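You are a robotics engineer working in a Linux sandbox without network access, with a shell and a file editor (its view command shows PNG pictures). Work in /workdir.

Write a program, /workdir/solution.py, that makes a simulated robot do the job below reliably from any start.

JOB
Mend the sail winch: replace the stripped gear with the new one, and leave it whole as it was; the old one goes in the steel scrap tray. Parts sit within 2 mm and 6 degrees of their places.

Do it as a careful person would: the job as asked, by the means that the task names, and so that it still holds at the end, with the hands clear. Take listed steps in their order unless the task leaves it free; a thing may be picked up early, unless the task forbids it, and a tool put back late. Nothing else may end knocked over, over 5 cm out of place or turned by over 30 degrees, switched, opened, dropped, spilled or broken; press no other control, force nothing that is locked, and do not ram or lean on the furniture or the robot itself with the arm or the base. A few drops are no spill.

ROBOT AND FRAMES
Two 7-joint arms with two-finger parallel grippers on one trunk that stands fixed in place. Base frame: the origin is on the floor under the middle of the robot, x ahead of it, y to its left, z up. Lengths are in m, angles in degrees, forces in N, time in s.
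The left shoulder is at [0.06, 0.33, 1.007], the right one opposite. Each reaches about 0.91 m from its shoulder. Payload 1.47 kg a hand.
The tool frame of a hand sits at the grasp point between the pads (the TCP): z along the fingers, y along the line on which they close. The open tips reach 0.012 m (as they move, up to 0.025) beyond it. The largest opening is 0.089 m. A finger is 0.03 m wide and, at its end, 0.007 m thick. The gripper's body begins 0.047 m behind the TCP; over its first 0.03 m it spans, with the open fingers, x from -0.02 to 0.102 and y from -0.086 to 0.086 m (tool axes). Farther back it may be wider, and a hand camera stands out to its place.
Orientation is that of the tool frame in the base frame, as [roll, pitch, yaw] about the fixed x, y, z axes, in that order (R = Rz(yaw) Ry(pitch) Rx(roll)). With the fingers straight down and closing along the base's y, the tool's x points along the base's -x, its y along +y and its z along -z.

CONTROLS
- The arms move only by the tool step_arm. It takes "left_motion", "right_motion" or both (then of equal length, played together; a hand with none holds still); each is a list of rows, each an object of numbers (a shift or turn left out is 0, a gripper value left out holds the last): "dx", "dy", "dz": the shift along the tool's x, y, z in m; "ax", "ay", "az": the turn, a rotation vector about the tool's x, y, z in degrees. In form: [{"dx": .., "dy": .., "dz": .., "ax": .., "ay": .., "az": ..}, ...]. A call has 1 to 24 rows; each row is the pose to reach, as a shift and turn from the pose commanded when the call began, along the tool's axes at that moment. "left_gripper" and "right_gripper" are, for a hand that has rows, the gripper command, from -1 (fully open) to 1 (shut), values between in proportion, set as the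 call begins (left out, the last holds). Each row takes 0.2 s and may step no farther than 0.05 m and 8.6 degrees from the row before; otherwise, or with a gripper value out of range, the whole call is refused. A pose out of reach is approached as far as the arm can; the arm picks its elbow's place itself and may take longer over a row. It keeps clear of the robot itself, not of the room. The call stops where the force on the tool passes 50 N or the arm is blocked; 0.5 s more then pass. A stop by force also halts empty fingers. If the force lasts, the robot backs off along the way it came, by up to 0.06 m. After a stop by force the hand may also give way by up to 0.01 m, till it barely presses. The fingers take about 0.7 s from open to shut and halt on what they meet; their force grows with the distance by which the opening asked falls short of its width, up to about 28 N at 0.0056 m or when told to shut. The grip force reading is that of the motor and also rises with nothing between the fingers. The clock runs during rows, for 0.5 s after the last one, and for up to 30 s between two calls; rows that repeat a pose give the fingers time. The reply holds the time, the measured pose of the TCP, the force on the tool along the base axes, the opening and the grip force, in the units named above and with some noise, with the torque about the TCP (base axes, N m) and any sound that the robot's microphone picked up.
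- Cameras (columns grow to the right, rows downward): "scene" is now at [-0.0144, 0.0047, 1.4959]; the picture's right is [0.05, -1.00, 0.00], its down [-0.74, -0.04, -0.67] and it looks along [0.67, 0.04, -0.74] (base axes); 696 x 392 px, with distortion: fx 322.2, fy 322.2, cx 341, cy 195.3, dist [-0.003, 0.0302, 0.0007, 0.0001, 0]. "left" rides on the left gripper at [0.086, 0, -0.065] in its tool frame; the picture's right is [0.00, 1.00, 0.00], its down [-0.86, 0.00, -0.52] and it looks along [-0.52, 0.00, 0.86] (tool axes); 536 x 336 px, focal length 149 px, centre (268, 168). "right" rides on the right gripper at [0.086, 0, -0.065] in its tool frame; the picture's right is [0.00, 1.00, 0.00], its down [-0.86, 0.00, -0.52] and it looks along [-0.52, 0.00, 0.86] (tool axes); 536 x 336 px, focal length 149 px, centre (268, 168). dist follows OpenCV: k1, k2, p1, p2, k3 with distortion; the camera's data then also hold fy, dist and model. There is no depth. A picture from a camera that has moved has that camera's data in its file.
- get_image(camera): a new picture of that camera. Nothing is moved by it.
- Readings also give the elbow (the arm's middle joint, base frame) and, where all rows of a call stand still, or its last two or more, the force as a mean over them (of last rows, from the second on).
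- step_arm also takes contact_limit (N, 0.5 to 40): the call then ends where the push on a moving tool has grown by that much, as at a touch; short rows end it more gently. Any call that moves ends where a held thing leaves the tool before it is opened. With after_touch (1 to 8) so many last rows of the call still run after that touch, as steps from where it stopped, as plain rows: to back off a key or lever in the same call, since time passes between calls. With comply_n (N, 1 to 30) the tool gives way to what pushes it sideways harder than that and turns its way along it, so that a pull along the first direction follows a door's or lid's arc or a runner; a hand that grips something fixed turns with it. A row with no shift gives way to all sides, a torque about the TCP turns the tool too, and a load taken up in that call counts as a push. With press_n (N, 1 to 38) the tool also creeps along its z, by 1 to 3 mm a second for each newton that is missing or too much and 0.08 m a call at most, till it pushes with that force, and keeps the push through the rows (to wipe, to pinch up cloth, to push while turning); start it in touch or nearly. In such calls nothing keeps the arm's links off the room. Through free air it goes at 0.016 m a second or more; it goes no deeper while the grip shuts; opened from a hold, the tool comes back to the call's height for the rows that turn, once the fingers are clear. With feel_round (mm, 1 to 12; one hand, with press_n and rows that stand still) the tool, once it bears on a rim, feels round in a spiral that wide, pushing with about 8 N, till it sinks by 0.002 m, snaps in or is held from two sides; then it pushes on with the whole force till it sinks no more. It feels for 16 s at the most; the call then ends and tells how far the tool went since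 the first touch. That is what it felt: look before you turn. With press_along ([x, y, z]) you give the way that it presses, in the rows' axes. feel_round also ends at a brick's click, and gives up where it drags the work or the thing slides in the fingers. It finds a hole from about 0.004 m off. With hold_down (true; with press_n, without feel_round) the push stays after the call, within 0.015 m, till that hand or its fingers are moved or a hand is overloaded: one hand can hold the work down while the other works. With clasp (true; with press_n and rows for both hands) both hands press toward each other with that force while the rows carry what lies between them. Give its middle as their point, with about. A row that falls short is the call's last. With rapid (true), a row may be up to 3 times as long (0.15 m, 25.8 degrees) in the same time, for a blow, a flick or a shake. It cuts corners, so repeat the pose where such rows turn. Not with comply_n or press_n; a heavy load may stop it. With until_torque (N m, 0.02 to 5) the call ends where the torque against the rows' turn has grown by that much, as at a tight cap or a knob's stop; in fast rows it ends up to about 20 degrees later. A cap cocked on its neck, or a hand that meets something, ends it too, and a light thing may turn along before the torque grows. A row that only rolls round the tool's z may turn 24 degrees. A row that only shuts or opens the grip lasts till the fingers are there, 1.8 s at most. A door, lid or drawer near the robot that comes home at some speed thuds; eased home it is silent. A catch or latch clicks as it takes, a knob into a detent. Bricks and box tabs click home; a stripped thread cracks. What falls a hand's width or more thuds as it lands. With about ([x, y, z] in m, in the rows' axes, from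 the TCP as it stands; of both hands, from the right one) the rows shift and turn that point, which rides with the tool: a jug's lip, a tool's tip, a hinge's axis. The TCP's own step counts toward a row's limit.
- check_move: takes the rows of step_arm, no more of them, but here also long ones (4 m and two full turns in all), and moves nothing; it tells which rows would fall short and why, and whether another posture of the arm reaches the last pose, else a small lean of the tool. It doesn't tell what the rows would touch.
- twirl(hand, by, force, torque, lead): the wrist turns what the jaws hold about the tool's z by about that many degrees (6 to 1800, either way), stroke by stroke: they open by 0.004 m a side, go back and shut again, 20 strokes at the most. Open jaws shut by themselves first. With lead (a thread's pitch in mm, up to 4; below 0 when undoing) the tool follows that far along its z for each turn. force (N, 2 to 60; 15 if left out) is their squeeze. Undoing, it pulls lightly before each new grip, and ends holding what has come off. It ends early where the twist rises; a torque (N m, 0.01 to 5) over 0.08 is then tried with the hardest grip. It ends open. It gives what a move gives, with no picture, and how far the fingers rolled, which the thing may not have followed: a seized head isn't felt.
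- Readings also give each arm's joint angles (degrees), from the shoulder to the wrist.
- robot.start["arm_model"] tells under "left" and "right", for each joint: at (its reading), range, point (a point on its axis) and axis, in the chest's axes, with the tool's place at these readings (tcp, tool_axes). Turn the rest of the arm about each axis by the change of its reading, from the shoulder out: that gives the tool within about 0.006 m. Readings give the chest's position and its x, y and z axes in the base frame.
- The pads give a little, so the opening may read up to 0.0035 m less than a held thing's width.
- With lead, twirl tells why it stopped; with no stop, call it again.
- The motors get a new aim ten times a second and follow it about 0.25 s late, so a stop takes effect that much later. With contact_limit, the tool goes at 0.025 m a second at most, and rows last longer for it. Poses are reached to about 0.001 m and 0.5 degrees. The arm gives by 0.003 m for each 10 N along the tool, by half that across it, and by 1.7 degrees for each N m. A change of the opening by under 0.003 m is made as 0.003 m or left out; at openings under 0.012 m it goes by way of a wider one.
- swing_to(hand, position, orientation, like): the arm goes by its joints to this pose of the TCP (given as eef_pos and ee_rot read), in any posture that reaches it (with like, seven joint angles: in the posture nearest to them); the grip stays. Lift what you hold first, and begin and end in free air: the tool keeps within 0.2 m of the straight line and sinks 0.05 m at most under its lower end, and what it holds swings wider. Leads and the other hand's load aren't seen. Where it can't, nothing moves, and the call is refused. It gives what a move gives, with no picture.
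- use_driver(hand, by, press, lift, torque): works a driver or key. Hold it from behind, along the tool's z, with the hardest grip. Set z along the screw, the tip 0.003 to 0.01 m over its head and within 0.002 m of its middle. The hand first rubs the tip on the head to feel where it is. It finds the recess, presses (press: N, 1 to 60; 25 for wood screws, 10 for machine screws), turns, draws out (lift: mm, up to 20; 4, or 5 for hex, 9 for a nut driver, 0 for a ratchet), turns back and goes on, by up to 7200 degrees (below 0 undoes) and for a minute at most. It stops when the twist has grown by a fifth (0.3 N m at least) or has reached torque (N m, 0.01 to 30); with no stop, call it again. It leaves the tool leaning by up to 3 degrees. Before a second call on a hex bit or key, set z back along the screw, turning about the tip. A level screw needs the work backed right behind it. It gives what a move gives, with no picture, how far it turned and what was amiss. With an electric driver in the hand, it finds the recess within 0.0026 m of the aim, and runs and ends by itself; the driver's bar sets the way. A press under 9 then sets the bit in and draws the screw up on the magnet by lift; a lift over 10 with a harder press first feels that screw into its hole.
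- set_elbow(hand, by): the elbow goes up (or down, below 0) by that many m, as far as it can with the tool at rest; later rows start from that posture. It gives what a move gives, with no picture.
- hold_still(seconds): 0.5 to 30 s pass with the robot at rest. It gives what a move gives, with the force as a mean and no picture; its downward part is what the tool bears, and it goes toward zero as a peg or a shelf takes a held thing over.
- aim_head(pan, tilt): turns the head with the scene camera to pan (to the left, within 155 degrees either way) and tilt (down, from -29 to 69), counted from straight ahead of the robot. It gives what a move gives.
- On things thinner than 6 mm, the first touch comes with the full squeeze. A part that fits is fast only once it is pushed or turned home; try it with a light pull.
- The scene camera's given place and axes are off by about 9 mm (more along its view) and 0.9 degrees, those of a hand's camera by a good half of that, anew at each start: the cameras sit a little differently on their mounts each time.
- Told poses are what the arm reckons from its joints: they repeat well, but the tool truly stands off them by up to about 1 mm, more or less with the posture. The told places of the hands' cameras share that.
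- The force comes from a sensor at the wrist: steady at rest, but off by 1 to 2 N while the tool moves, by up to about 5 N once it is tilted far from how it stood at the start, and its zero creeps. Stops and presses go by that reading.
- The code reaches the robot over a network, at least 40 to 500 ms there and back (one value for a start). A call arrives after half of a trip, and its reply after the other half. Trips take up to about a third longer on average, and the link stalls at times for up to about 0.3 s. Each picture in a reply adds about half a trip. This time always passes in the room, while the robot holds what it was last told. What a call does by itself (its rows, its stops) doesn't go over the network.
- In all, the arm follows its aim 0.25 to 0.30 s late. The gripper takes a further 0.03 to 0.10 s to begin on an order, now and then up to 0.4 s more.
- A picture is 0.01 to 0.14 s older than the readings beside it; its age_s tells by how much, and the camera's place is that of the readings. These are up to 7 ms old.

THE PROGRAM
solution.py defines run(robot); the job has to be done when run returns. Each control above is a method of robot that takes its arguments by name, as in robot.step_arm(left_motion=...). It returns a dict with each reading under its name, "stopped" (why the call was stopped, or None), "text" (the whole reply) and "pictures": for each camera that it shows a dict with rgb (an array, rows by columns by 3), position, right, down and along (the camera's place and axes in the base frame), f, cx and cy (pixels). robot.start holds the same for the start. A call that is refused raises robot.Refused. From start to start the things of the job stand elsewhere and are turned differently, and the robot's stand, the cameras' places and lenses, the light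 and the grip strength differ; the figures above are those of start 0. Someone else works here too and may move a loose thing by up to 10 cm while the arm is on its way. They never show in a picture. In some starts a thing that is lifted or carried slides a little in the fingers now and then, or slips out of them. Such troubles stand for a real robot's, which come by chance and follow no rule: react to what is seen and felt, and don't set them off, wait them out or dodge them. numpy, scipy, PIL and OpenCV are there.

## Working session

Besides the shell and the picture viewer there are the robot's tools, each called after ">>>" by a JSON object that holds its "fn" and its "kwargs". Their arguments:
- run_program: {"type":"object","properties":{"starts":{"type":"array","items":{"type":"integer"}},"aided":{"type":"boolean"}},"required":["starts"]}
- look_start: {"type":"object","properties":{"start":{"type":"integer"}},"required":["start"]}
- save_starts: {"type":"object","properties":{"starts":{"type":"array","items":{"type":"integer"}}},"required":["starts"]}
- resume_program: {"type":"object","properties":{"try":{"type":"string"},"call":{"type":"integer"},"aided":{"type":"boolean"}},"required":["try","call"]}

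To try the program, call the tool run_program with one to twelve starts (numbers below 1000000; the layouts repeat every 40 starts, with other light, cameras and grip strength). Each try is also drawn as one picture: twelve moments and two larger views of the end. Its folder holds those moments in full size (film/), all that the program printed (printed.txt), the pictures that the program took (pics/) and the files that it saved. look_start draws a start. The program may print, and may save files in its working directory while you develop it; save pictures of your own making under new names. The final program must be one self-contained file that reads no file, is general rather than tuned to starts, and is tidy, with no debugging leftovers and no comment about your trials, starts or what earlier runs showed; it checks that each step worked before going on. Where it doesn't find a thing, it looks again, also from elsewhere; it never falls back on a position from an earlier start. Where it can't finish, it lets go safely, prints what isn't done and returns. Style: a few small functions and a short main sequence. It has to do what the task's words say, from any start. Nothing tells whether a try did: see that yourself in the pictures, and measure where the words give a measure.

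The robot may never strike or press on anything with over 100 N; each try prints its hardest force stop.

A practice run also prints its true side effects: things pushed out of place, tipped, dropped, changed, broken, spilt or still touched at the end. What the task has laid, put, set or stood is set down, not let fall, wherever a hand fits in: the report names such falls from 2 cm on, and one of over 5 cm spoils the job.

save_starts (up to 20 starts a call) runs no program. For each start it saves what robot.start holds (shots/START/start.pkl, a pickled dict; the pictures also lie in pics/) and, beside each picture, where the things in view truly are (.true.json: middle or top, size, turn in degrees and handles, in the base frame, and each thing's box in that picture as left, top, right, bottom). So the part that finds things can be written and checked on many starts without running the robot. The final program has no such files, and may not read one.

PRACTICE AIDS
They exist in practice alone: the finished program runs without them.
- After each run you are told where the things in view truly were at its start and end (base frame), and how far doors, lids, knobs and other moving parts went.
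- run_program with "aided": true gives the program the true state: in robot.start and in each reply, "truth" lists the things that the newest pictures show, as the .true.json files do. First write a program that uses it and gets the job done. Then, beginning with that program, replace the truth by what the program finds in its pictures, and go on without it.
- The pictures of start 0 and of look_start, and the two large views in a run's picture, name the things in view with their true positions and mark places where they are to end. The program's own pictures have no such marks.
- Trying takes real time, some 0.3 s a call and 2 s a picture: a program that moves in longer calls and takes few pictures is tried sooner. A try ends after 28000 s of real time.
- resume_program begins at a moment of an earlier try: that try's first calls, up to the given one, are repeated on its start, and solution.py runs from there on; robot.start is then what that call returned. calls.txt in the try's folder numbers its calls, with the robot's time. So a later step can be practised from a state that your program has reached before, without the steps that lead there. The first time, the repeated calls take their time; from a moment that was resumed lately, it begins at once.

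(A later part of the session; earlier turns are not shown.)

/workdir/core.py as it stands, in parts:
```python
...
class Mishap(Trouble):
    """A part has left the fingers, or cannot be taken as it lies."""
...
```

```bash
cd /workdir && cat tail.py inject.py x5.py mk.sh sm.sh && ls runs | tail -5
```

```text
# ======== development logging only ========
import pickle, time, traceback, functools
np.set_printoptions(precision=4, suppress=True, linewidth=200)
LOG = open('log.txt', 'w', buffering=1)
S = dict(n=0, depth=0, truth={}, hand=None, bench=None)
TN = {'drum': 'winch drum', 'cover': 'gear cover', 'stripped gear': 'stripped gear', 'new gear': 'new gear'}
def log(*a): print('  ' * S['depth'] + ' '.join(str(x) for x in a), file=LOG)
def fmt(x):
    if isinstance(x, Part): return x.name
    if isinstance(x, (tuple, list)): return '(' + ', '.join(fmt(y) for y in x) + ')'
    if isinstance(x, (float, np.floating)): return '%.4f' % x
    if isinstance(x, Rotation): return 'rot'
    if isinstance(x, np.ndarray) and x.size > 12: return 'arr'
    return 'view' if isinstance(x, View) else 'fn' if callable(x) else str(x)
def state():
    h = S['hand']
    if not h: return ''
    b = S['bench']
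    p = b.local(h.pos) * 1000 if b else h.pos
    return 't=%.0f p=%s h=%.1f l=%.1f w=%.4f F=%s e=%s' % (h.reply['time'], np.round(p, 1), wrap(h.heading - (b.axis if b else 0)), h.lean, h.read('gripper_width'), h.read('ft_force'), np.round(h.read('elbow')[1:], 2))
def trace(cls, name, pre=True):
    f = getattr(cls, name)
    @functools.wraps(f)
    def g(self, *a, **k):
        if cls is Bench: S['bench'], S['hand'] = self, self.hand
        if pre: log('>', name, fmt(a))
        S['depth'] += 1
        try: r = f(self, *a, **k)
        except Exception as e:
            S['depth'] -= 1; log('!', name, repr(e), state()); raise
        S['depth'] -= 1
        log('<', name, fmt(r), state() if name not in ('find', 'tray', 'plan', 'free_spot', 'in_tray') else '')
        if name == 'find' and r and TN[a[1].name] in S['truth']:
            t = S['truth'][TN[a[1].name]]
            log('    err', np.round((r[0] - [*t['centre'][:2], t['foot_top_z'][0]]) @ axes(self.axis).T * 1000, 1), '%.1f' % wrap(r[1] - t['yaw'] - 180), 'tilt', t['tilt'])
        if name == 'study':
            t = S['truth'].get(TN[a[0].name]); up = r[1].apply(UP)
            log('    POSE', np.round(self.local(r[0]) * 1000), 'tilt %.0f' % np.degrees(np.arccos(up[2])), t and ('true', np.round(self.local(np.array(t['centre'])) * 1000).tolist(), t['tilt']))
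        if name == 'survey':
            log('SURVEY', self.at, self.axis, self.hand.mount.round(2), 'back', self.back)
            if 'gear cover' in S['truth']:
                t = S['truth']['gear cover']; log('SURVEYERR', np.round((self.at - [*t['centre'][:2], 0.74]) @ axes(self.axis).T * 1000, 1), '%.2f' % wrap(self.axis - t['yaw'] - 180))
        return r
    setattr(cls, name, g)
for n in TRACE_BIG: trace(Bench, n)
for n in TRACE_SMALL: trace(Bench, n, False)
trace(Hand, 'grip', False)
def _look(self):
    r = self.robot.get_image(camera=self.side)
    S['truth'] = {t['name']: t for t in r.get('truth', []) if 'centre' in t}
    b = S['bench']
    pickle.dump(dict(r['pictures'][self.side], truth=S['truth'], side=self.side, tcp=self.pos, rot=self.rot.as_matrix(), width=self.read('gripper_width'), time=self.reply['time'],
                     mount=self.mount, at=b.at.copy(), axis=b.axis, back=getattr(b, 'back', None)), open('%02d.pkl' % S['n'], 'wb'))
    log('look', S['n']); S['n'] += 1
    part = S.pop('fell', None)
    if part:
        t = S['truth'].get(TN[part.name])
        log('LANDED', part.name, S['n'] - 1, t and (np.round(b.local(np.array(t['centre'])) * 1000).tolist(), 'tilt', t['tilt'], 'yaw', round(wrap(t['yaw'] + 180 - b.axis))))
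    return View(r['pictures'][self.side], self.mount)
Hand.look = _look
_step = Hand.step
def step(self, rows, opening=None, **how):
    part = self.holds
    try: return _step(self, rows, opening, **how)
    except Mishap:
        S['fell'] = part; raise
    finally:
        ex = [x for x in self.reply['text'].split('\n') if not x.startswith(('left_', 'right_', 'time', 'chest', 'head', 'right joints', 'left joints', 'stopped in row'))]
        st = self.reply['stopped']
        if ex or st or 'press_n' in how: log('.', {k: v for k, v in how.items()}, ' '.join(ex)[:170], '' if not st else 'touch' if 'as much as' in st else st[:120], state())
Hand.step = step
_fit_pose = fit_pose
def fit_pose(views, part, rough):
    r = _fit_pose(views, part, rough)
    log('FIT', part.name, 'at', np.round(S['bench'].local(rough) * 1000), 'score %.2f' % r[0], 'views to', S['n'] - 1)
    return r
_run = run
def run(robot):
    try: _run(robot)
    except Exception:
        traceback.print_exc(); log(traceback.format_exc())
    log('END', state())


# ======== development only: lets a part go on purpose, to exercise the recovery ========
J = dict(left={}, rng=None)
_go = Hand.go
def go(self, pos, heading, lean=0, opening=None, within=0.003, **how):
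    part = self.holds
    if part and part.name in J['left'] and not how:
        d = np.linalg.norm(pos - self.pos)
        if d > J['left'][part.name]:
            k = J['left'].pop(part.name) / d
            _go(self, self.pos + k * (pos - self.pos), self.heading + k * wrap(heading - self.heading), self.lean + k * (lean - self.lean))
            log('INJECT', part.name, state())
            self.holds = None
            self.step([{}], part.width + 0.005)
            self.holds = part
            self.step([{}] * 3, 0)
        else:
            J['left'][part.name] -= d
    return _go(self, pos, heading, lean, opening, within, **how)
Hand.go = go
def seed(robot): J['rng'] = np.random.default_rng(int(abs(robot.start['pictures']['scene']['position']).sum() * 1e4 + robot.start['pictures']['scene']['f'] * 10) + SALT)
SALT = 1
_main = run
def run(robot):
    seed(robot); rng = J['rng']
    part = (DRUM, COVER, OLD, NEW, NEW)[rng.integers(5)]
    J['left'] = {part.name: rng.uniform(0.06, 0.2) if part in GEARS else rng.uniform(0.04, 0.1)}
    _main(robot)
#!/bin/bash
cd /workdir
(cat core.py; echo; echo "TRACE_BIG = [n for n in ('survey','remove','scrap','fit','take_off','put_aside','pick','insert','press_home','withdraw','study','grab','stand_up','to_tray','recover') if hasattr(Bench, n)]"; echo "TRACE_SMALL = [n for n in ('find','tray','plan','free_spot','feel_top','set_down','seize') if hasattr(Bench, n)]"; cat tail.py) > solution.py
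python3 -c "import ast;ast.parse(open('solution.py').read())"
#!/bin/bash
# short summary of logs
for d in "$@"; do echo "== $d $(grep -h SURVEYERR $d/log.txt | cut -c10-) picks=$(grep -c '> pick' $d/log.txt) felt=$(grep -c feel_round $d/log.txt) $(tail -1 $d/log.txt | cut -c1-10) elbow $(grep -oE 'e=\[[^]]*\]' $d/log.txt | tr -d 'e=[]' | awk 'NR==1{a=b=$1} {if($1<a)a=$1; if($1>b)b=$1} END{print a,b}')"
grep -hE '^ *! (fit|remove|scrap|pick|insert|seize|grab|study|put_aside|to_tray|take_off|survey|set_down)|< find None|< tray None|grip False|seize False|insert False|press_home False|Traceback|LANDED|INJECT|POSE|FIT.*score 0.[0-6]|crack|leant|passed|blocked' $d/log.txt | tr -s ' ' | sed -e 's/ h=.*//' -e "s/Mishap('a part slipped out of the fingers')/slip/" | cut -c1-120 | uniq | head -${N:-8}; cat $d/printed.txt 2>/dev/null | head -5; done
022_start81
022_start82
022_start83
022_start84
022_start88
```

```bash
cd /workdir && sed -n 268,495p core.py
```

```text
        rim, tag = np.maximum(abs(x) - 0.048, abs(y) - 0.038), np.maximum(abs(x) - 0.03, abs(y + 0.012) - 0.009)
        scores.append(np.maximum(share(label, tag < 0) - share(label, (tag > 0) & (rim < 0)), 0)
                      * (share(steel, abs(rim + 0.006) < 0.006) - share(steel, abs(rim - 0.006) < 0.006)))
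    score = np.max(scores, axis=0)
    return score.max(), peak(score, floor) + TRAY_FLOOR * UP


def fit_pose(views, part, rough):
    """How a part lies over a rough place on the bench, from its silhouettes: (score, middle, rotation)."""
    pieces = part.shape - np.mean(part.shape, (0, 1))
    size = np.linalg.norm(pieces, axis=-1).max()
    heights = np.arange(0, 0.036 if part in GEARS else 0.11, CELL)
    trials = rough + lattice(0.024, 0.024, CELL)[:, :, None] + heights[:, None] * UP
    labels = [view.colour[part.colour] - 1.0 * view.colour['green'] for view in views]
    at = peak(sum(pixels(cv2.GaussianBlur(label, (0, 0), 400 * size), view.project(trials))
                  for view, label in zip(views, labels)), trials)
    window = lattice(1.5, 1.5, 0.06).reshape(-1, 3)[:, :2] * size
    patches = [view.project(at) + window * view.f / np.linalg.norm(at - view.origin) for view in views]
    shown = np.concatenate([pixels(label, px) for label, px in zip(labels, patches)])

    def turn(x):
        return Rotation.from_euler('ZXZ', x[3:], degrees=True)

    def misfit(x):
        body = pieces @ turn(x).as_matrix().T + at + x[:3] / 1000
        out = [np.min([gap(px, view.project(piece)) for piece in body], 0) for view, px in zip(views, patches)]
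        afloat = np.tanh(400 * (body[..., 2].min() - rough[2]))
        return np.r_[abs(shown) * (1 - np.tanh(np.concatenate(out))) / 2 - np.maximum(shown, 0), np.full(400, afloat / 2)]

    def error(x):
        return (misfit(x) ** 2).sum()
    starts = [min((np.r_[0, 0, 0, yaw, tilt, 0] for yaw in range(0, 360, 20)), key=error) for tilt in (10, 40, 90, 170)]
    x = min((solve(misfit, start) for start in starts), key=error)
    middle, rot = at + x[:3] / 1000, turn(x)
    if part not in GEARS and sum(shows_top(view, part, middle, rot) for view in views) < 0:
        rot = rot * Rotation.from_euler('x', np.pi)
    return 1 - (misfit(x)[:len(shown)] ** 2).sum() / (np.maximum(shown, 0).sum() + 1), middle, rot


def shows_top(view, part, middle, rot):
    """Over 0 if the cover's label is on its top, or the drum's dark bore underneath, when it is turned so."""
    facing = rot.apply(UP) @ (view.origin - middle)
    face = middle + (lattice(0.012, 0.012, CELL) + np.sign(facing) * part.top / 2 * UP) @ rot.as_matrix().T
    red = pixels(view.soft[..., 0], view.project(face)) + 1
    return facing * (red[4:9, 4:9].min() / np.median(red) - 0.7 if part is DRUM else view.seen('grey', face).mean() - 0.2)


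# ---------------------------------------------------------------- moving

class Hand:
    """One arm with its gripper and camera. Poses are a TCP position, a heading and a lean."""

    def __init__(self, robot, side, reply):
        self.robot, self.side, self.reply = robot, side, reply
        self.sign = 1 if side == 'left' else -1
        self.mount, self.holds, self.snapped = np.zeros(6), None, False

    def read(self, name):
        return np.array(self.reply[f'{self.side}_{name}'], float)

    pos = property(lambda self: self.read('eef_pos'))
    rot = property(lambda self: Rotation.from_euler('xyz', self.read('ee_rot'), degrees=True))
    heading = property(lambda self: bearing(self.rot.apply([0, 1, 0])) - 90)
    lean = property(lambda self: np.degrees(np.arcsin(self.rot.apply(UP) @ unit(self.heading))))

    def look(self):
        return View(self.robot.get_image(camera=self.side)['pictures'][self.side], self.mount)

    def step(self, rows, opening=None, **how):
        """Plays rows; tells whether a touch ended them."""
        if opening is not None:
            how[f'{self.side}_gripper'] = float(np.clip(1 - 2 * opening / OPEN, -1, 1))
        self.reply = self.robot.step_arm(**{f'{self.side}_motion': rows}, **how)
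        heard = ' '.join(line for line in self.reply['text'].split('\n') if 'heard' in line)
        self.snapped = 'snap' in heard or self.snapped and 'pop' not in heard
        if self.holds and self.read('gripper_width') < 0.7 * self.holds.width:
            self.holds = None
            raise Mishap('a part slipped out of the fingers')
        stop = self.reply['stopped']
        if not stop or 'left the tool' in stop:
            return False
        if not {'contact_limit', 'press_n'} & set(how):
            raise Trouble(f'the arm was stopped: {stop}')
        return True

    def set(self, opening):
        self.holds = None
        self.step([{}] * 3, opening)

    def grip(self, part):
        """Shuts the fingers on a part, and opens them again if it is not there; tells whether it is held."""
        self.set(0)
        if self.read('gripper_width') > 0.3 * part.width:
            self.holds = part._replace(width=self.read('gripper_width'))
        else:
            self.set(part.width + SPARE)
        return bool(self.holds)

    def raise_elbow(self):
        self.reply = self.robot.set_elbow(hand=self.side, by=0.2)

    def twist(self, pos, heading):
        """Roughly where the last joint stands in its range of a full turn."""
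        return self.sign * (heading - bearing(pos - SHOULDER[self.side])) % 360

    def reaches(self, pos, heading, lean=0):
        along = attitude(heading, lean).apply(UP)
        arm = pos - 0.247 * along - SHOULDER[self.side]
        out = arm - along * (arm @ along)
        return np.linalg.norm(arm - 0.076 * out / np.linalg.norm(out)) < 0.639 and 20 < self.twist(pos, heading) < 340

    def least_lean(self, pos, heading, near=0):
        leans = sorted(range(-30, 31, 2), key=lambda lean: abs(lean - near))
        return next((lean for lean in leans if self.reaches(pos, heading, lean)), None)

    def go(self, pos, heading, lean=0, opening=None, within=0.003, **how):
        """Moves straight to a pose, turning the way that the wrist has room; tells whether a touch ended it."""
        for _ in range(5):
            turn = wrap(heading - self.heading)
            free = self.sign * (self.twist(pos, heading) - self.read('joint angles')[6] - 180)
            turn += 360 * round((free - turn) / 360)
            n = int(max(np.linalg.norm(pos - self.pos) / 0.03, np.hypot(turn, lean - self.lean) / 7.5)) + 1
            rows, back = [], self.rot.inv()
            for k in np.arange(1, min(n, 22) + 1) / n:
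                rot = attitude(self.heading + k * turn, self.lean + k * (lean - self.lean))
                row = np.r_[back.apply(k * (pos - self.pos)), (back * rot).as_rotvec(degrees=True)]
                rows.append(dict(zip(('dx', 'dy', 'dz', 'ax', 'ay', 'az'), row.tolist())))
            if self.step(rows, opening, **how):
                return True
            opening = None
            if n <= 22 and np.abs(pos - self.pos).max() < within:
                break
        if np.linalg.norm(pos - self.pos) > 0.006:
            raise Trouble('a place is out of reach')
        return False

    def visit(self, pos, heading):
        """Looks from this pose, or from as near to it as the arm gets."""
        inward = -unit(bearing(pos - SHOULDER[self.side]))
        pos = next((pos + d * inward for d in np.arange(0, 0.3, 0.01) if self.reaches(pos + d * inward, heading)), pos)
        self.go(pos, heading, 0, OPEN)
        return self.look()


def hand_corners(opening):
    """Points on the outside of the fingers, the gripper's body and its camera, in the tool's frame."""
    y = opening / 2
    side = [(0.015, y + 0.008, TIP), (0.015, y + 0.02, 0), (0.015, y + 0.035, -0.02), (0.025, y + 0.042, -0.047)]
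    camera = [(x, y, -0.047) for x in (0.05, 0.075, 0.102) for y in (-0.018, 0.018)]
    return np.array([(a * x, b * y, z) for x, y, z in side for a in (-1, 0, 1) for b in (-1, 1)] + camera)


def choose_hand(robot):
    """Finds the winch with the head's camera and draws the farther arm back: (hand, rough place of the winch)."""
    hands = [Hand(robot, side, robot.start) for side in SHOULDER]

    def draw_back(hand):
        hand.go(SHOULDER[hand.side] * [0, 0.85, 0] + [0.33, 0, 1.12], 0)
        for other in hands:
            other.reply = hand.reply
    found = spot_winch(View(robot.start['pictures']['scene']))
    for pan in (0, 40, -40, 80, -80):
        if not found:
            for hand in hands:
                draw_back(hand)
            robot.aim_head(pan=pan, tilt=48)
            found = spot_winch(View(robot.get_image(camera='scene')['pictures']['scene']))
    if not found:
        raise Trouble('the winch is not found')
    near, far = sorted(hands, key=lambda hand: apart(SHOULDER[hand.side], found[2]))
    draw_back(far)
    return near, found[2]


# ---------------------------------------------------------------- the job

class Bench:
    """The winch and what lies round it, as worked on by one hand."""

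    def __init__(self, hand, at):
        self.hand, self.at, self.axis = hand, at, 0

    def point(self, x, y, z):
        return placed(np.array([x, y, z]), self.at, self.axis)

    def local(self, points):
        return (points - self.at) @ axes(self.axis).T

    def over_seat(self, part, height):
        """The TCP's place when the fingertips stand this high over the foot of the seated part."""
        return self.point(*part.seat) + (height + TIP) * UP

    def survey(self):
        """Measures the winch, the bench's height, the camera's offset and the foot of the board behind."""
        hand = self.hand
        homeward = bearing(SHOULDER[hand.side] - self.at)
        for aside in (0, 0.12, -0.12):
            view = hand.visit(self.at + 0.26 * UP + 0.04 * unit(homeward) + aside * unit(homeward + 90), homeward)
            found = spot_winch(view)
            if found:
                break
        else:
            raise Trouble('the winch is not found')
        self.at, self.axis, _ = fit_winch([view], *found[2:], False)
        stands = [(0, 0.02, 180), (-0.05, 0.03, 90), (0.07, 0.03, 90), (0.07, 0, 0), (0, 0.06, 0), (0, -0.04, 0)]
        views = [hand.visit(self.point(x, y, 0.145), self.axis + turn) for x, y, turn in stands]
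        self.at, self.axis, _ = fit_winch(views, self.at, self.axis, False)
        self.travel(self.over_seat(DRUM, 0), self.axis, 0, POKE, height=0.145)
        self.at[2] += self.feel_top(DRUM, 0.025)
        self.at, self.axis, hand.mount = fit_winch(views, self.at, self.axis, True)
        self.floor = placed(lattice(0.34, 0.22, CELL), self.at, self.axis)
        bare = np.max([view.seen('green', self.floor) for view in views], axis=0)[145:195].mean(0) > 0.5
        self.back = self.local(self.floor[0, np.argmax(bare)])[1]

    def rise(self, height=TRAVEL):
        hand = self.hand
        pos = np.r_[hand.pos[:2], self.at[2] + height]
        if hand.pos[2] < pos[2] - 0.003:
            lean = hand.least_lean(pos, hand.heading, hand.lean)
            hand.go(pos, hand.heading, hand.lean if lean is None else lean)

    def travel(self, pos, heading, lean=0, opening=None, height=TRAVEL):
        """Goes up, then across till it is over a place."""
        self.rise(height)
        pos = np.r_[pos[:2], self.at[2] + height]
        self.hand.go(pos, heading, self.hand.least_lean(pos, heading, lean) or 0, opening)

    def feel_top(self, part, depth=0.004):
```

```bash
cd /workdir && diff core_v1.py core.py | grep -n "^<" | sed -n 1,220p | cut -d: -f2-
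```

```text
< class Dropped(Trouble):
<     """The part has left the fingers."""
< def cylinder(radius, height):
<     return np.array([radius * unit(a) + z * UP for a in range(0, 360, 10) for z in (0, height)])
< DRUM = Part('drum', 'red', 0.0378, 0.015, 0.003, 0.009, 40, (0.0212, 0, 0.0705), cylinder(0.019, 0.015))
< COVER = Part('cover', 'blue', 0.036, 0.0245, 0.0075, 0.034, 40, (0, 0, 0.0455), box(0.0735, 0.0357, 0.0245))
< OLD = Part('stripped gear', 'brown', 0.0226, 0.012, 0.0068, 0.017, 15, (0.0032, 0, 0.049), cylinder(0.0115, 0.012))
< NEW = OLD._replace(name='new gear', colour='white')
<         shown = [gap(edge, view.project(placed(part.shape + part.seat, at + x[:3] / 1000, heading + x[3])))
<             return view.project(placed(part.shape, at + [x[0] / 1000, x[1] / 1000, 0], x[2]))
< def find_gear(view, part, floor, allowed):
<     """A gear standing on or above the map's cells: (score, foot, heading)."""
<     face = floor + part.top * UP
<     ground = sum(view.seen(c, face) for c in ('green', 'brown', 'yellow')) if part is NEW else 1 - view.seen('brown', face)
<     score = share(view.seen(part.colour, face), r < 0.0105) * share(ground, abs(r - 0.022) < 0.008) * allowed(floor)
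<     middle = face[np.unravel_index(score.argmax(), score.shape)]
<     return score.max(), (centre_gear(view, middle) if part is NEW else middle) - part.top * UP, 0
<     return score.max(), floor[np.unravel_index(score.argmax(), score.shape)] + TRAY_FLOOR * UP
<         if self.holds and self.read('gripper_width') < self.holds.width - 0.006:
<             raise Dropped('a part slipped out of the fingers')
<         self.holds = part if abs(self.read('gripper_width') - part.width) < 0.003 else None
<             view = self.hand.visit(self.point(x, y, 0.22), self.axis + turn)
<             bare = cv2.medianBlur((view.seen('green', self.floor) > 0.5).astype('u1'), 3)
<             yield view
<     def on_bench(self, points):
<         return (abs(x) < 0.34) & (y > self.back + 0.01) & (y < 0.22) & ((abs(x) > 0.06) | (abs(y) > 0.03))
<         """The loose part's (foot, heading) in this view, or None."""
<             return self.on_bench(points) & (near is None or apart(points, near) < 0.03)
<         if part in (DRUM, COVER):
<             score, foot, heading = find_body(view, part, self.at[2], allowed)
<             score, foot, heading = find_gear(view, part, self.floor + PEG * UP, allowed)
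<             if part is OLD or view.seen('brown', foot - 0.008 * UP + lattice(0.024, 0.024, CELL)).mean() < 0.25:
<                 score, foot, heading = find_gear(view, part, self.floor, allowed)
<         raise Trouble(f'the {name} is not found')
<     def plan(self, part, foot, headings):
<         poses = []
<             lean = self.hand.least_lean(foot + (part.grip + TIP + 0.02) * UP, heading)
<                 pos = foot + part.grip * UP - TIP * attitude(heading, lean).apply(UP)
<                 poses.append((abs(lean) / 4 + abs(wrap(heading - self.axis)) / 90 - 600 * clear, pos, heading, lean))
<     def free_spot(self):
<         """Bare bench near the winch, where the upright hand has room."""
<         """Draws a part straight up off the winch, a little at a time; tells whether one was felt there."""
<         self.travel(self.over_seat(part, 0), self.axis, 0, POKE)
<             return False
<         hand.set(part.width + 0.014)
<         hand.go(pos, self.axis, contact_limit=5)
<             raise Trouble(f'the {part.name} is not gripped')
<         self.rise()
<         return True
<         """Takes a loose part, looking again on the way down; tells the heading at which it would go on the winch."""
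<         for _ in range(5):
<             self.travel(pos, heading, lean, part.width + 0.02)
<             for height in (0.03, 0.03, 0):
<                 if hand.go(pos + height * UP, heading, lean, contact_limit=4) and hand.pos[2] > pos[2] + 0.003:
<                     break
<                 hand.go(pos, heading, lean, within=0.0006)
<                 if hand.grip(part):
<                     hand.go(pos + 0.025 * UP, heading, lean)
<                 hand.set(part.width + 0.02)
<         raise Trouble(f'the {part.name} cannot be gripped')
<     def remove(self, part):
<         """Takes a part off the winch and sets it on the bench."""
<             next(self.overviews())
<             with suppress(Dropped):
<                 if self.take_off(part):
<                 else:
<                     self.search(lambda view: self.find(view, part), part.name)
<         raise Trouble(f'the {part.name} keeps slipping')
<         gear = find_gear(view, OLD, self.floor + TRAY_FLOOR * UP, lambda points: apart(points, middle) < 0.04)
<             with suppress(Dropped):
<                 if not (winch_open and self.take_off(OLD)):
<                     self.pick(OLD)
<         """Fetches a part and seats it on the winch; where that fails, it is set down and taken anew."""
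<             with suppress(Dropped):
<                 if attempt and self.take_off(part):
<                     self.put_aside()
<                 heading = self.pick(part)
<                 if abs(self.hand.lean) > 3 or not self.insert(part, heading):
<         if self.hand.holds:
<             self.put_aside()
<         self.rise(0.2)
<         self.hand.set(OPEN)
```

```bash
cd /workdir && sed -n 495,530p core.py; echo ------; cat runs/022_start80/log.txt | cut -c1-220 | tail -40
```

```text
    def feel_top(self, part, depth=0.004):
        """Lowers the fingertips on to the seated part; tells how much higher than its home its top stands."""
        top = self.over_seat(part, part.top)
        if not self.hand.go(top - depth * UP, self.axis, contact_limit=2):
            return -depth
        return self.hand.pos[2] - top[2]

    def overviews(self):
        """Yields views of the bench from one place after another, and maps the free room from each."""
        for x, y, turn in ((0, 0.04, 90), (-0.12, 0.04, 90), (0.12, 0.04, 90), (0.05, 0.08, 0), (-0.05, 0.08, 180)):
            self.rise()
            self.view = self.hand.visit(self.point(x, y, 0.22), self.axis + turn)
            bare = cv2.medianBlur((self.view.seen('green', self.floor) > 0.5).astype('u1'), 3)
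            self.room = cv2.distanceTransform(np.pad(bare, 1), cv2.DIST_L2, 5)[1:-1, 1:-1] * CELL
            yield self.view

    def circle(self, place, height):
        """Yields views of a place from four sides, keeping away from the board."""
        for heading in bearing(SHOULDER[self.hand.side] - place) + np.array([-135, -45, 45, 135]):
            x, y, _ = self.local(place - 0.04 * unit(heading))
            yield self.hand.visit(self.point(x, max(y, self.back + 0.09), height), heading)

    def may_lie(self, part, points):
        """Where a loose part is looked for: before the board, and a gear not among the winch's own."""
        x, y, _ = np.moveaxis(self.local(points), -1, 0)
        off_winch = (abs(x) > 0.06) | (abs(y) > 0.03) | (part not in GEARS)
        return off_winch & (abs(x) < 0.34) & (y > self.back + 0.01) & (y < 0.22)

    def find(self, view, part, near=None):
        """The (foot, heading) of a part that stands upright in this view, or None."""
        def allowed(points):
            return self.may_lie(part, points) & (near is None or apart(points, near) < 0.03)
        if part is NEW:
            score, foot, heading = find_gear(view, 'white', self.floor + PEG * UP, allowed)
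            if view.seen('brown', foot - 0.008 * UP + lattice(0.024, 0.024, CELL)).mean() < 0.25:
                score, foot, heading = find_gear(view, 'white', self.floor, allowed)
------
  look 8
  > take_off (cover)
      . {'contact_limit': 2}  touch t=82 p=[ 0.   0.6 95.6] h=-0.3 l=-0.4 w=0.0137 F=[ 0.1 -0.2  0.9] e=[-0.19  1.16]
    < feel_top 0.0001 t=82 p=[ 0.   0.6 95.6] h=-0.3 l=-0.4 w=0.0137 F=[ 0.1 -0.2  0.9] e=[-0.19  1.16]
    < grip True t=90 p=[-0.2 -0.5 78.6] h=-0.2 l=0.2 w=0.0359 F=[1.9 0.4 0.1] e=[-0.19  1.16]
    . {} heard: pop  t=101 p=[-0.3  0.5 92.3] h=-0.3 l=-0.1 w=0.0359 F=[ 0.3  0.1 -0.2] e=[-0.19  1.16]
  < take_off 0.0001 t=103 p=[ -0.2   0.2 124.6] h=-0.3 l=-0.1 w=0.0359 F=[ 0.5 -0.2 -0.3] e=[-0.19  1.17]
  > put_aside ()
    < free_spot [ 0.5521 -0.1198  0.7395] 
    < plan ([ 0.5521 -0.1198  0.7725], 89.5998, 0) 
      . {'contact_limit': 2}  touch t=109 p=[-89.8 102.2  32.7] h=-0.3 l=0.1 w=0.0359 F=[0.1 0.  0.1] e=[-0.22  1.24]
    < set_down None t=112 p=[-89.7 102.4  63.2] h=-0.3 l=0.1 w=0.0459 F=[ 0.   0.2 -0.1] e=[-0.23  1.25]
  < put_aside None t=112 p=[-89.7 102.4  63.2] h=-0.3 l=0.1 w=0.0459 F=[ 0.   0.2 -0.1] e=[-0.23  1.25]
< remove None t=112 p=[-89.7 102.4  63.2] h=-0.3 l=0.1 w=0.0459 F=[ 0.   0.2 -0.1] e=[-0.23  1.25]
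> scrap (True)
  look 9
  < tray ([0.6746 0.1299 0.7435], False) 
  > take_off (stripped gear)
      . {'contact_limit': 2}  touch t=125 p=[ 3.8  0.1 86.9] h=-0.1 l=0.1 w=0.0141 F=[-0.2 -0.2  0.9] e=[-0.18  1.16]
    < feel_top 0.0004 t=125 p=[ 3.8  0.1 86.9] h=-0.1 l=0.1 w=0.0141 F=[-0.2 -0.2  0.9] e=[-0.18  1.16]
    < grip True t=132 p=[ 3.2 -0.4 81.7] h=0.1 l=-0.1 w=0.0229 F=[1.8 0.  0.4] e=[-0.18  1.16]
  < take_off 0.0004 t=135 p=[  3.3  -0.3 124.9] h=0.1 l=-0.2 w=0.0229 F=[ 0.1 -0.1 -0.5] e=[-0.19  1.17]
  > to_tray ([0.6746 0.1299 0.7435])
    < plan ([0.6686 0.1283 0.775 ], 374.8801, 14) 
    . {} right hand out of reach, approached as far as the arm can: row 16 (row 16: the arm is stretched; short by 0.005 m and 7.0 degrees)  t=139 p=[ 57.5  -2.7 124.5] h=112.1 l=4.5 w=0.0229 F=[0.3 0.2 0.2] e=[-0.18  1.
    . {} right hand out of reach, approached as far as the arm can: row 2 (row 2: the arm is stretched; short by 0.005 m and 7.0 degrees)  t=140 p=[ 60.2  -1.1 124. ] h=119.4 l=4.5 w=0.0229 F=[ 0.1  0.  -0.1] e=[-0.18  1
    . {} right hand out of reach, approached as far as the arm can: row 1 (row 1: the arm is stretched; short by 0.004 m and 4.0 degrees)  t=142 p=[ 60.2   0.4 123.7] h=123.1 l=4.7 w=0.0229 F=[0.2 0.  0. ] e=[-0.18  1.05
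    . {} right hand out of reach, approached as far as the arm can: row 1 (row 1: the arm is stretched; short by 0.002 m and 3.0 degrees)  t=142 p=[ 62.7   1.6 123.6] h=127.4 l=4.8 w=0.0229 F=[0.3 0.1 0.2] e=[-0.18  1.06
    . {} right hand out of reach, approached as far as the arm can: row 1 (row 1: the arm is stretched; short by 0.004 m and 4.0 degrees)  t=144 p=[ 62.4   2.6 123.7] h=130.9 l=5.0 w=0.0229 F=[ 0.  -0.2  0. ] e=[-0.17  1
  ! to_tray Trouble('a place is out of reach') t=144 p=[ 62.4   2.6 123.7] h=130.9 l=5.0 w=0.0229 F=[ 0.  -0.2  0. ] e=[-0.17  1.04]
! scrap Trouble('a place is out of reach') t=144 p=[ 62.4   2.6 123.7] h=130.9 l=5.0 w=0.0229 F=[ 0.  -0.2  0. ] e=[-0.17  1.04]
> withdraw ()
  > put_aside ()
    < free_spot [0.5585 0.0642 0.7395] 
    < plan ([0.5585 0.0642 0.7718], -139.2651, 0) 
      . {'contact_limit': 2}  touch t=149 p=[93.8 96.1 32.7] h=131.1 l=-0.3 w=0.0229 F=[0.4 0.1 0.1] e=[-0.18  1.18]
    < set_down None t=153 p=[92.4 95.1 61.3] h=130.5 l=0.3 w=0.0329 F=[-0.1  0.   0. ] e=[-0.18  1.19]
  < put_aside None t=153 p=[92.4 95.1 61.3] h=130.5 l=0.3 w=0.0329 F=[-0.1  0.   0. ] e=[-0.18  1.19]
< withdraw None t=157 p=[ 93.2  95.8 200.9] h=130.5 l=0.1 w=0.0888 F=[0.2 0.1 0.1] e=[-0.2   1.22]
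END t=157 p=[ 93.2  95.8 200.9] h=130.5 l=0.1 w=0.0888 F=[0.2 0.1 0.1] e=[-0.2   1.22]
```

View /workdir/start0/pics/000_scene.png

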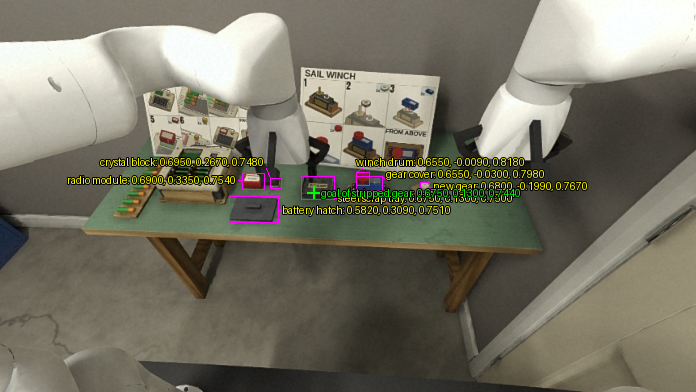

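```bash
cd /workdir && grep -n -A200 INJECT runs/022_start83/log.txt | grep -vE 'look [0-9]|< plan|> (study|grab|remove)' | cut -c1-190 | tr -s ' ' | head -90
```

```text
88: INJECT new gear t=146 p=[-98.6 19.9 124.9] h=-0.1 l=0.3 w=0.0228 F=[ 0.2 -0.7 -0.3] e=[-0.34 1.23]
89- ! insert Mishap('a part slipped out of the fingers') t=149 p=[-98.6 19.9 124.9] h=-0.0 l=-0.1 w=0.0000 F=[ 0.6 -0.5 -0.2] e=[-0.34 1.23]
92- LANDED new gear 17 ([-106.0, 50.0, 7.0], 'tilt', 180, 'yaw', 15)
93- > take_off (new gear)
94- < feel_top -0.0040 t=158 p=[ 3.3 0.6 82.6] h=-0.0 l=-0.1 w=0.0136 F=[ 0.2 -0.2 -0.1] e=[-0.29 1.17]
95- < take_off None t=158 p=[ 3.3 0.6 82.6] h=-0.0 l=-0.1 w=0.0136 F=[ 0.2 -0.2 -0.1] e=[-0.29 1.17]
96- > stand_up (new gear, False)
103- FIT new gear at [-104. 48. 0.] score 0.87 views to 22
104- < study ([ 0.6036 -0.186 0.7465], rot) t=177 p=[-83.4 83. 104.7] h=-120.0 l=0.1 w=0.0884 F=[ 0.4 -0.3 -0.4] e=[-0.45 1.17]
105- POSE [-106. 51. 7.] tilt 176 ('true', [-106.0, 50.0, 7.0], 180)
108- < grip True t=190 p=[-96.6 50.4 28.6] h=-179.9 l=-0.1 w=0.0220 F=[ 0.2 0.1 -0.2] e=[-0.43 1.16]
109- < seize True t=190 p=[-97.6 50.8 53.5] h=180.0 l=0.2 w=0.0220 F=[ 0.4 -0.2 -0.5] e=[-0.43 1.17]
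110- < grab -78 t=192 p=[-97.7 51.4 124.2] h=180.0 l=-0.0 w=0.0220 F=[ 0.5 -0.2 -0.6] e=[-0.43 1.2 ]
111- < free_spot [ 0.5424 -0.1602 0.7399] 
112- . {} heard: thud stopped in row 5 (right hand): the held thing left the tool; the commanded pose is now the measured one t=193 p=[-89.3 77.2 124.7] h=149.9 l=-0.1 w=0.0000 F=[ 0.5
113- ! stand_up Mishap('a part slipped out of the fingers') t=193 p=[-89.3 77.2 124.7] h=149.9 l=-0.1 w=0.0000 F=[ 0.5 -0.2 -0.3] e=[-0.42 1.22]
115- LANDED new gear 23 ([-155.0, -77.0, 8.0], 'tilt', 42, 'yaw', -145)
116- > take_off (new gear)
117- < feel_top -0.0040 t=202 p=[ 3.1 1. 82. ] h=0.4 l=-0.1 w=0.0140 F=[ 0.2 -0.2 -0.6] e=[-0.3 1.17]
118- < take_off None t=202 p=[ 3.1 1. 82. ] h=0.4 l=-0.1 w=0.0140 F=[ 0.2 -0.2 -0.6] e=[-0.3 1.17]
119- > stand_up (new gear, False)
126- FIT new gear at [-154. -76. 0.] score 0.86 views to 28
127- < study ([ 0.7302 -0.2356 0.7489], rot) t=220 p=[-129.4 -15.8 104.9] h=-126.8 l=0.0 w=0.0888 F=[ 0.3 -0.1 -0.6] e=[-0.43 1.14]
128- POSE [-155. -76. 9.] tilt 32 ('true', [-155.0, -77.0, 8.0], 42)
131- < grip True t=240 p=[-159.8 -68.4 30.8] h=-59.9 l=-0.1 w=0.0228 F=[ 0.5 -0.2 0.1] e=[-0.33 1.14]
132- < seize True t=241 p=[-160. -67. 54.1] h=-59.8 l=-0.1 w=0.0228 F=[ 0. 0. -1.3] e=[-0.34 1.15]
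133- < grab -27.3866 t=242 p=[-160.5 -66.7 126.1] h=-59.8 l=0.0 w=0.0228 F=[ 0.5 -0.3 -0.7] e=[-0.33 1.17]
134- < free_spot [ 0.5524 -0.1702 0.7399] 
135- . {'contact_limit': 2} stopped in row 2 (right hand): the held thing left the tool; the commanded pose is now the measured one t=252 p=[-90.3 102.4 43.6] h=107.9 l=-27.9 w=0.00
136- ! set_down Mishap('a part slipped out of the fingers') t=252 p=[-90.3 102.4 43.6] h=107.9 l=-27.9 w=0.0000 F=[-0.3 -0.2 0.8] e=[-0.29 1.26]
137- ! stand_up Mishap('a part slipped out of the fingers') t=252 p=[-90.3 102.4 43.6] h=107.9 l=-27.9 w=0.0000 F=[-0.3 -0.2 0.8] e=[-0.29 1.26]
139- LANDED new gear 29 ([-85.0, 91.0, 8.0], 'tilt', 39, 'yaw', 12)
140- > take_off (new gear)
141- < feel_top -0.0040 t=262 p=[ 3.1 0.1 82.1] h=0.2 l=-0.1 w=0.0136 F=[ 0.2 0. -0.1] e=[-0.26 1.18]
142- < take_off None t=262 p=[ 3.1 0.1 82.1] h=0.2 l=-0.1 w=0.0136 F=[ 0.2 0. -0.1] e=[-0.26 1.18]
143- > stand_up (new gear, False)
150- FIT new gear at [-82. 92. 0.] score 0.91 views to 34
151- < study ([ 0.562 -0.1639 0.7488], rot) t=281 p=[-63.6 127.8 104.9] h=-116.8 l=0.2 w=0.0888 F=[ 0.5 -0.4 -0.5] e=[-0.38 1.25]
152- POSE [-84. 92. 9.] tilt 28 ('true', [-85.0, 91.0, 8.0], 39)
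155- < grip True t=297 p=[-75.3 89.9 30.2] h=160.2 l=0.0 w=0.0228 F=[ 0.2 -0.3 -0.2] e=[-0.36 1.22]
156- < seize True t=298 p=[-75.3 90. 55.3] h=159.7 l=0.1 w=0.0228 F=[ 0.5 0.2 -0.4] e=[-0.35 1.23]
157- < grab -27.3580 t=299 p=[-75.5 89.2 125.4] h=159.7 l=-0.1 w=0.0228 F=[ 0.5 0.1 -0.7] e=[-0.36 1.25]
158- < free_spot [0.5643 0.1258 0.7399] 
159- . {} heard: thud stopped in row 5 (right hand): the held thing left the tool; the commanded pose is now the measured one t=301 p=[ 44.1 88.4 125.2] h=147.7 l=0.2 w=0.0000 F=[ 0.2 
160- ! stand_up Mishap('a part slipped out of the fingers') t=301 p=[ 44.1 88.4 125.2] h=147.7 l=0.2 w=0.0000 F=[ 0.2 -0.3 -0.2] e=[-0.3 1.23]
162- LANDED new gear 35 None
163- > take_off (new gear)
164- < feel_top -0.0040 t=309 p=[ 2.9 0.4 82.3] h=-0.0 l=-0.1 w=0.0136 F=[ 0.2 -0.3 -0.2] e=[-0.26 1.18]
165- < take_off None t=309 p=[ 2.9 0.4 82.3] h=-0.0 l=-0.1 w=0.0136 F=[ 0.2 -0.3 -0.2] e=[-0.26 1.18]
166- > stand_up (new gear, False)
173- FIT new gear at [-16. 48. 0.] score 0.72 views to 40
174- < study ([ 0.6068 -0.0975 0.7466], rot) t=327 p=[ -1.5 84.4 105.3] h=-111.5 l=-0.2 w=0.0884 F=[ 0.4 -0.4 -0.4] e=[-0.38 1.2 ]
175- POSE [-17. 48. 7.] tilt 176 None
178- < grip True t=339 p=[-17.6 56.4 29.1] h=-89.8 l=-0.2 w=0.0228 F=[ 0.3 -0.2 -0.4] e=[-0.38 1.15]
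179- < seize True t=340 p=[-18. 56.8 52.9] h=-90.3 l=0.1 w=0.0228 F=[ 0.5 -0.1 -0.4] e=[-0.38 1.16]
180- < grab -78 t=341 p=[-17.4 56.6 125.6] h=-90.4 l=0.0 w=0.0228 F=[ 0.2 -0.2 -0.5] e=[-0.38 1.19]
181- < free_spot [ 0.5544 -0.1722 0.7399] 
182- . {'contact_limit': 2} touch t=352 p=[-98.1 117.8 26.4] h=107.6 l=-77.7 w=0.0228 F=[-1.4 -0.6 1.7] e=[-0.13 1.07]
183- < set_down None t=354 p=[-98.1 118. 56.4] h=107.6 l=-78.1 w=0.0328 F=[-1.6 -0.5 0.9] e=[-0.13 1.09]
185- . {} right hand out of reach, approached as far as the arm can: row 5 (row 5: joint 6, 7 at its end (1 is at the shoulder); short by 0.016 m and 3.0 degrees) t=360 p=[-26.2 61.
186- . {} right hand out of reach, approached as far as the arm can: row 1 (row 1: joint 6, 7 at its end (1 is at the shoulder); short by 0.021 m and 5.0 degrees) t=361 p=[-26.5 61.
187- . {} right hand out of reach, approached as far as the arm can: row 1 (row 1: joint 6, 7 at its end (1 is at the shoulder); short by 0.021 m and 4.0 degrees) t=362 p=[-25.9 62.
188- . {} right hand out of reach, approached as far as the arm can: row 1 (row 1: joint 6, 7 at its end (1 is at the shoulder); short by 0.021 m and 4.0 degrees) t=363 p=[-26.1 62.
189- . {} right hand out of reach, approached as far as the arm can: row 1 (row 1: joint 6, 7 at its end (1 is at the shoulder); short by 0.021 m and 4.0 degrees) t=364 p=[-25.7 63.
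190- ! study Trouble('a place is out of reach') t=364 p=[-25.7 63.4 195.9] h=94.4 l=-7.7 w=0.0888 F=[ 0. -0.3 -0.6] e=[-0.18 1.1 ]
191- ! stand_up Trouble('a place is out of reach') t=364 p=[-25.7 63.4 195.9] h=94.4 l=-7.7 w=0.0888 F=[ 0. -0.3 -0.6] e=[-0.18 1.1 ]
192- ! remove Trouble('a place is out of reach') t=364 p=[-25.7 63.4 195.9] h=94.4 l=-7.7 w=0.0888 F=[ 0. -0.3 -0.6] e=[-0.18 1.1 ]
193-! fit Trouble('a place is out of reach') t=364 p=[-25.7 63.4 195.9] h=94.4 l=-7.7 w=0.0888 F=[ 0. -0.3 -0.6] e=[-0.18 1.1 ]
194-> withdraw ()
195-< withdraw None t=366 p=[-25.7 63.4 200.1] h=94.4 l=-8.2 w=0.0888 F=[-0.1 -0.5 -0.4] e=[-0.18 1.1 ]
196-END t=366 p=[-25.7 63.4 200.1] h=94.4 l=-8.2 w=0.0888 F=[-0.1 -0.5 -0.4] e=[-0.18 1.1 ]
```

```bash
cd /workdir && for d in runs/02[012]_start*; do [ -f $d/log.txt ] && echo "$d grabs=$(grep -c '< grab' $d/log.txt) slip_in_standup=$(grep -c "! stand_up Mishap('a part slipped" $d/log.txt) $(grep -h INJECT $d/log.txt | tr -s ' ' | cut -c1-25)"; done; ls runs | sed 's/_start.*//' | uniq -c | tr '\n' ' '
```

```text
runs/020_start62 grabs=0 slip_in_standup=0 
runs/020_start81 grabs=0 slip_in_standup=0 
runs/020_start84 grabs=0 slip_in_standup=0 
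runs/021_start70 grabs=0 slip_in_standup=0 
runs/021_start84 grabs=0 slip_in_standup=0 
runs/021_start85 grabs=0 slip_in_standup=0 
runs/021_start86 grabs=0 slip_in_standup=0 
runs/021_start87 grabs=0 slip_in_standup=0 
runs/021_start88 grabs=0 slip_in_standup=0 
runs/022_start62 grabs=5 slip_in_standup=0  INJECT new gear t=189 p=
runs/022_start70 grabs=0 slip_in_standup=0  INJECT stripped gear t=1
runs/022_start80 grabs=0 slip_in_standup=0 
runs/022_start81 grabs=0 slip_in_standup=1  INJECT cover t=86 p=[ 12
runs/022_start82 grabs=0 slip_in_standup=0  INJECT drum t=56 p=[ 25.
runs/022_start83 grabs=4 slip_in_standup=3  INJECT new gear t=146 p=
runs/022_start84 grabs=2 slip_in_standup=0  INJECT cover t=116 p=[-2
runs/022_start88 grabs=0 slip_in_standup=0  INJECT new gear t=179 p=
      1 002       1 004       1 005       1 006       1 007       1 008       1 009       1 010       1 011       1 012       1 013       8 014       4 015      12 016      12 017      12 018       1 019       3 020       6 021       8 022 
```

```bash
cd /workdir && for d in runs/0*_start*; do [ -f $d/log.txt ] && n=$(grep -c "left the tool" $d/log.txt) && [ $n -gt 0 ] && echo "$d $n $(grep -c INJECT $d/log.txt) $(grep -h 'left the tool' $d/log.txt | grep -oE 't=[0-9]+ p=\[[^]]*\]' | tr -s ' ' | tr '\n' ';')"; done
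```

```text
runs/016_start51 1 0 t=229 p=[-0.4 2.8 95.6];
runs/016_start52 1 0 t=96 p=[-129.7 -18.2 124.6];
runs/016_start55 1 0 t=147 p=[161.6 -19.7 71.1];
runs/016_start56 1 0 t=267 p=[ 21.7 0.4 110.9];
runs/018_start62 1 0 t=352 p=[ 20. 6.5 111.3];
runs/018_start70 1 0 t=143 p=[-11.3 47.3 125.2];
runs/020_start84 1 0 t=408 p=[-87.2 -52.2 108.4];
runs/022_start62 1 1 t=597 p=[ -0.1 0.4 124.8];
runs/022_start81 1 1 t=135 p=[ 52.3 7.4 113.2];
runs/022_start83 3 1 t=193 p=[-89.3 77.2 124.7];t=252 p=[-90.3 102.4 43.6];t=301 p=[ 44.1 88.4 125.2];
runs/022_start84 2 1 t=58 p=[-38.8 107.9 62.8];t=378 p=[-1.6 7.4 95.7];
```

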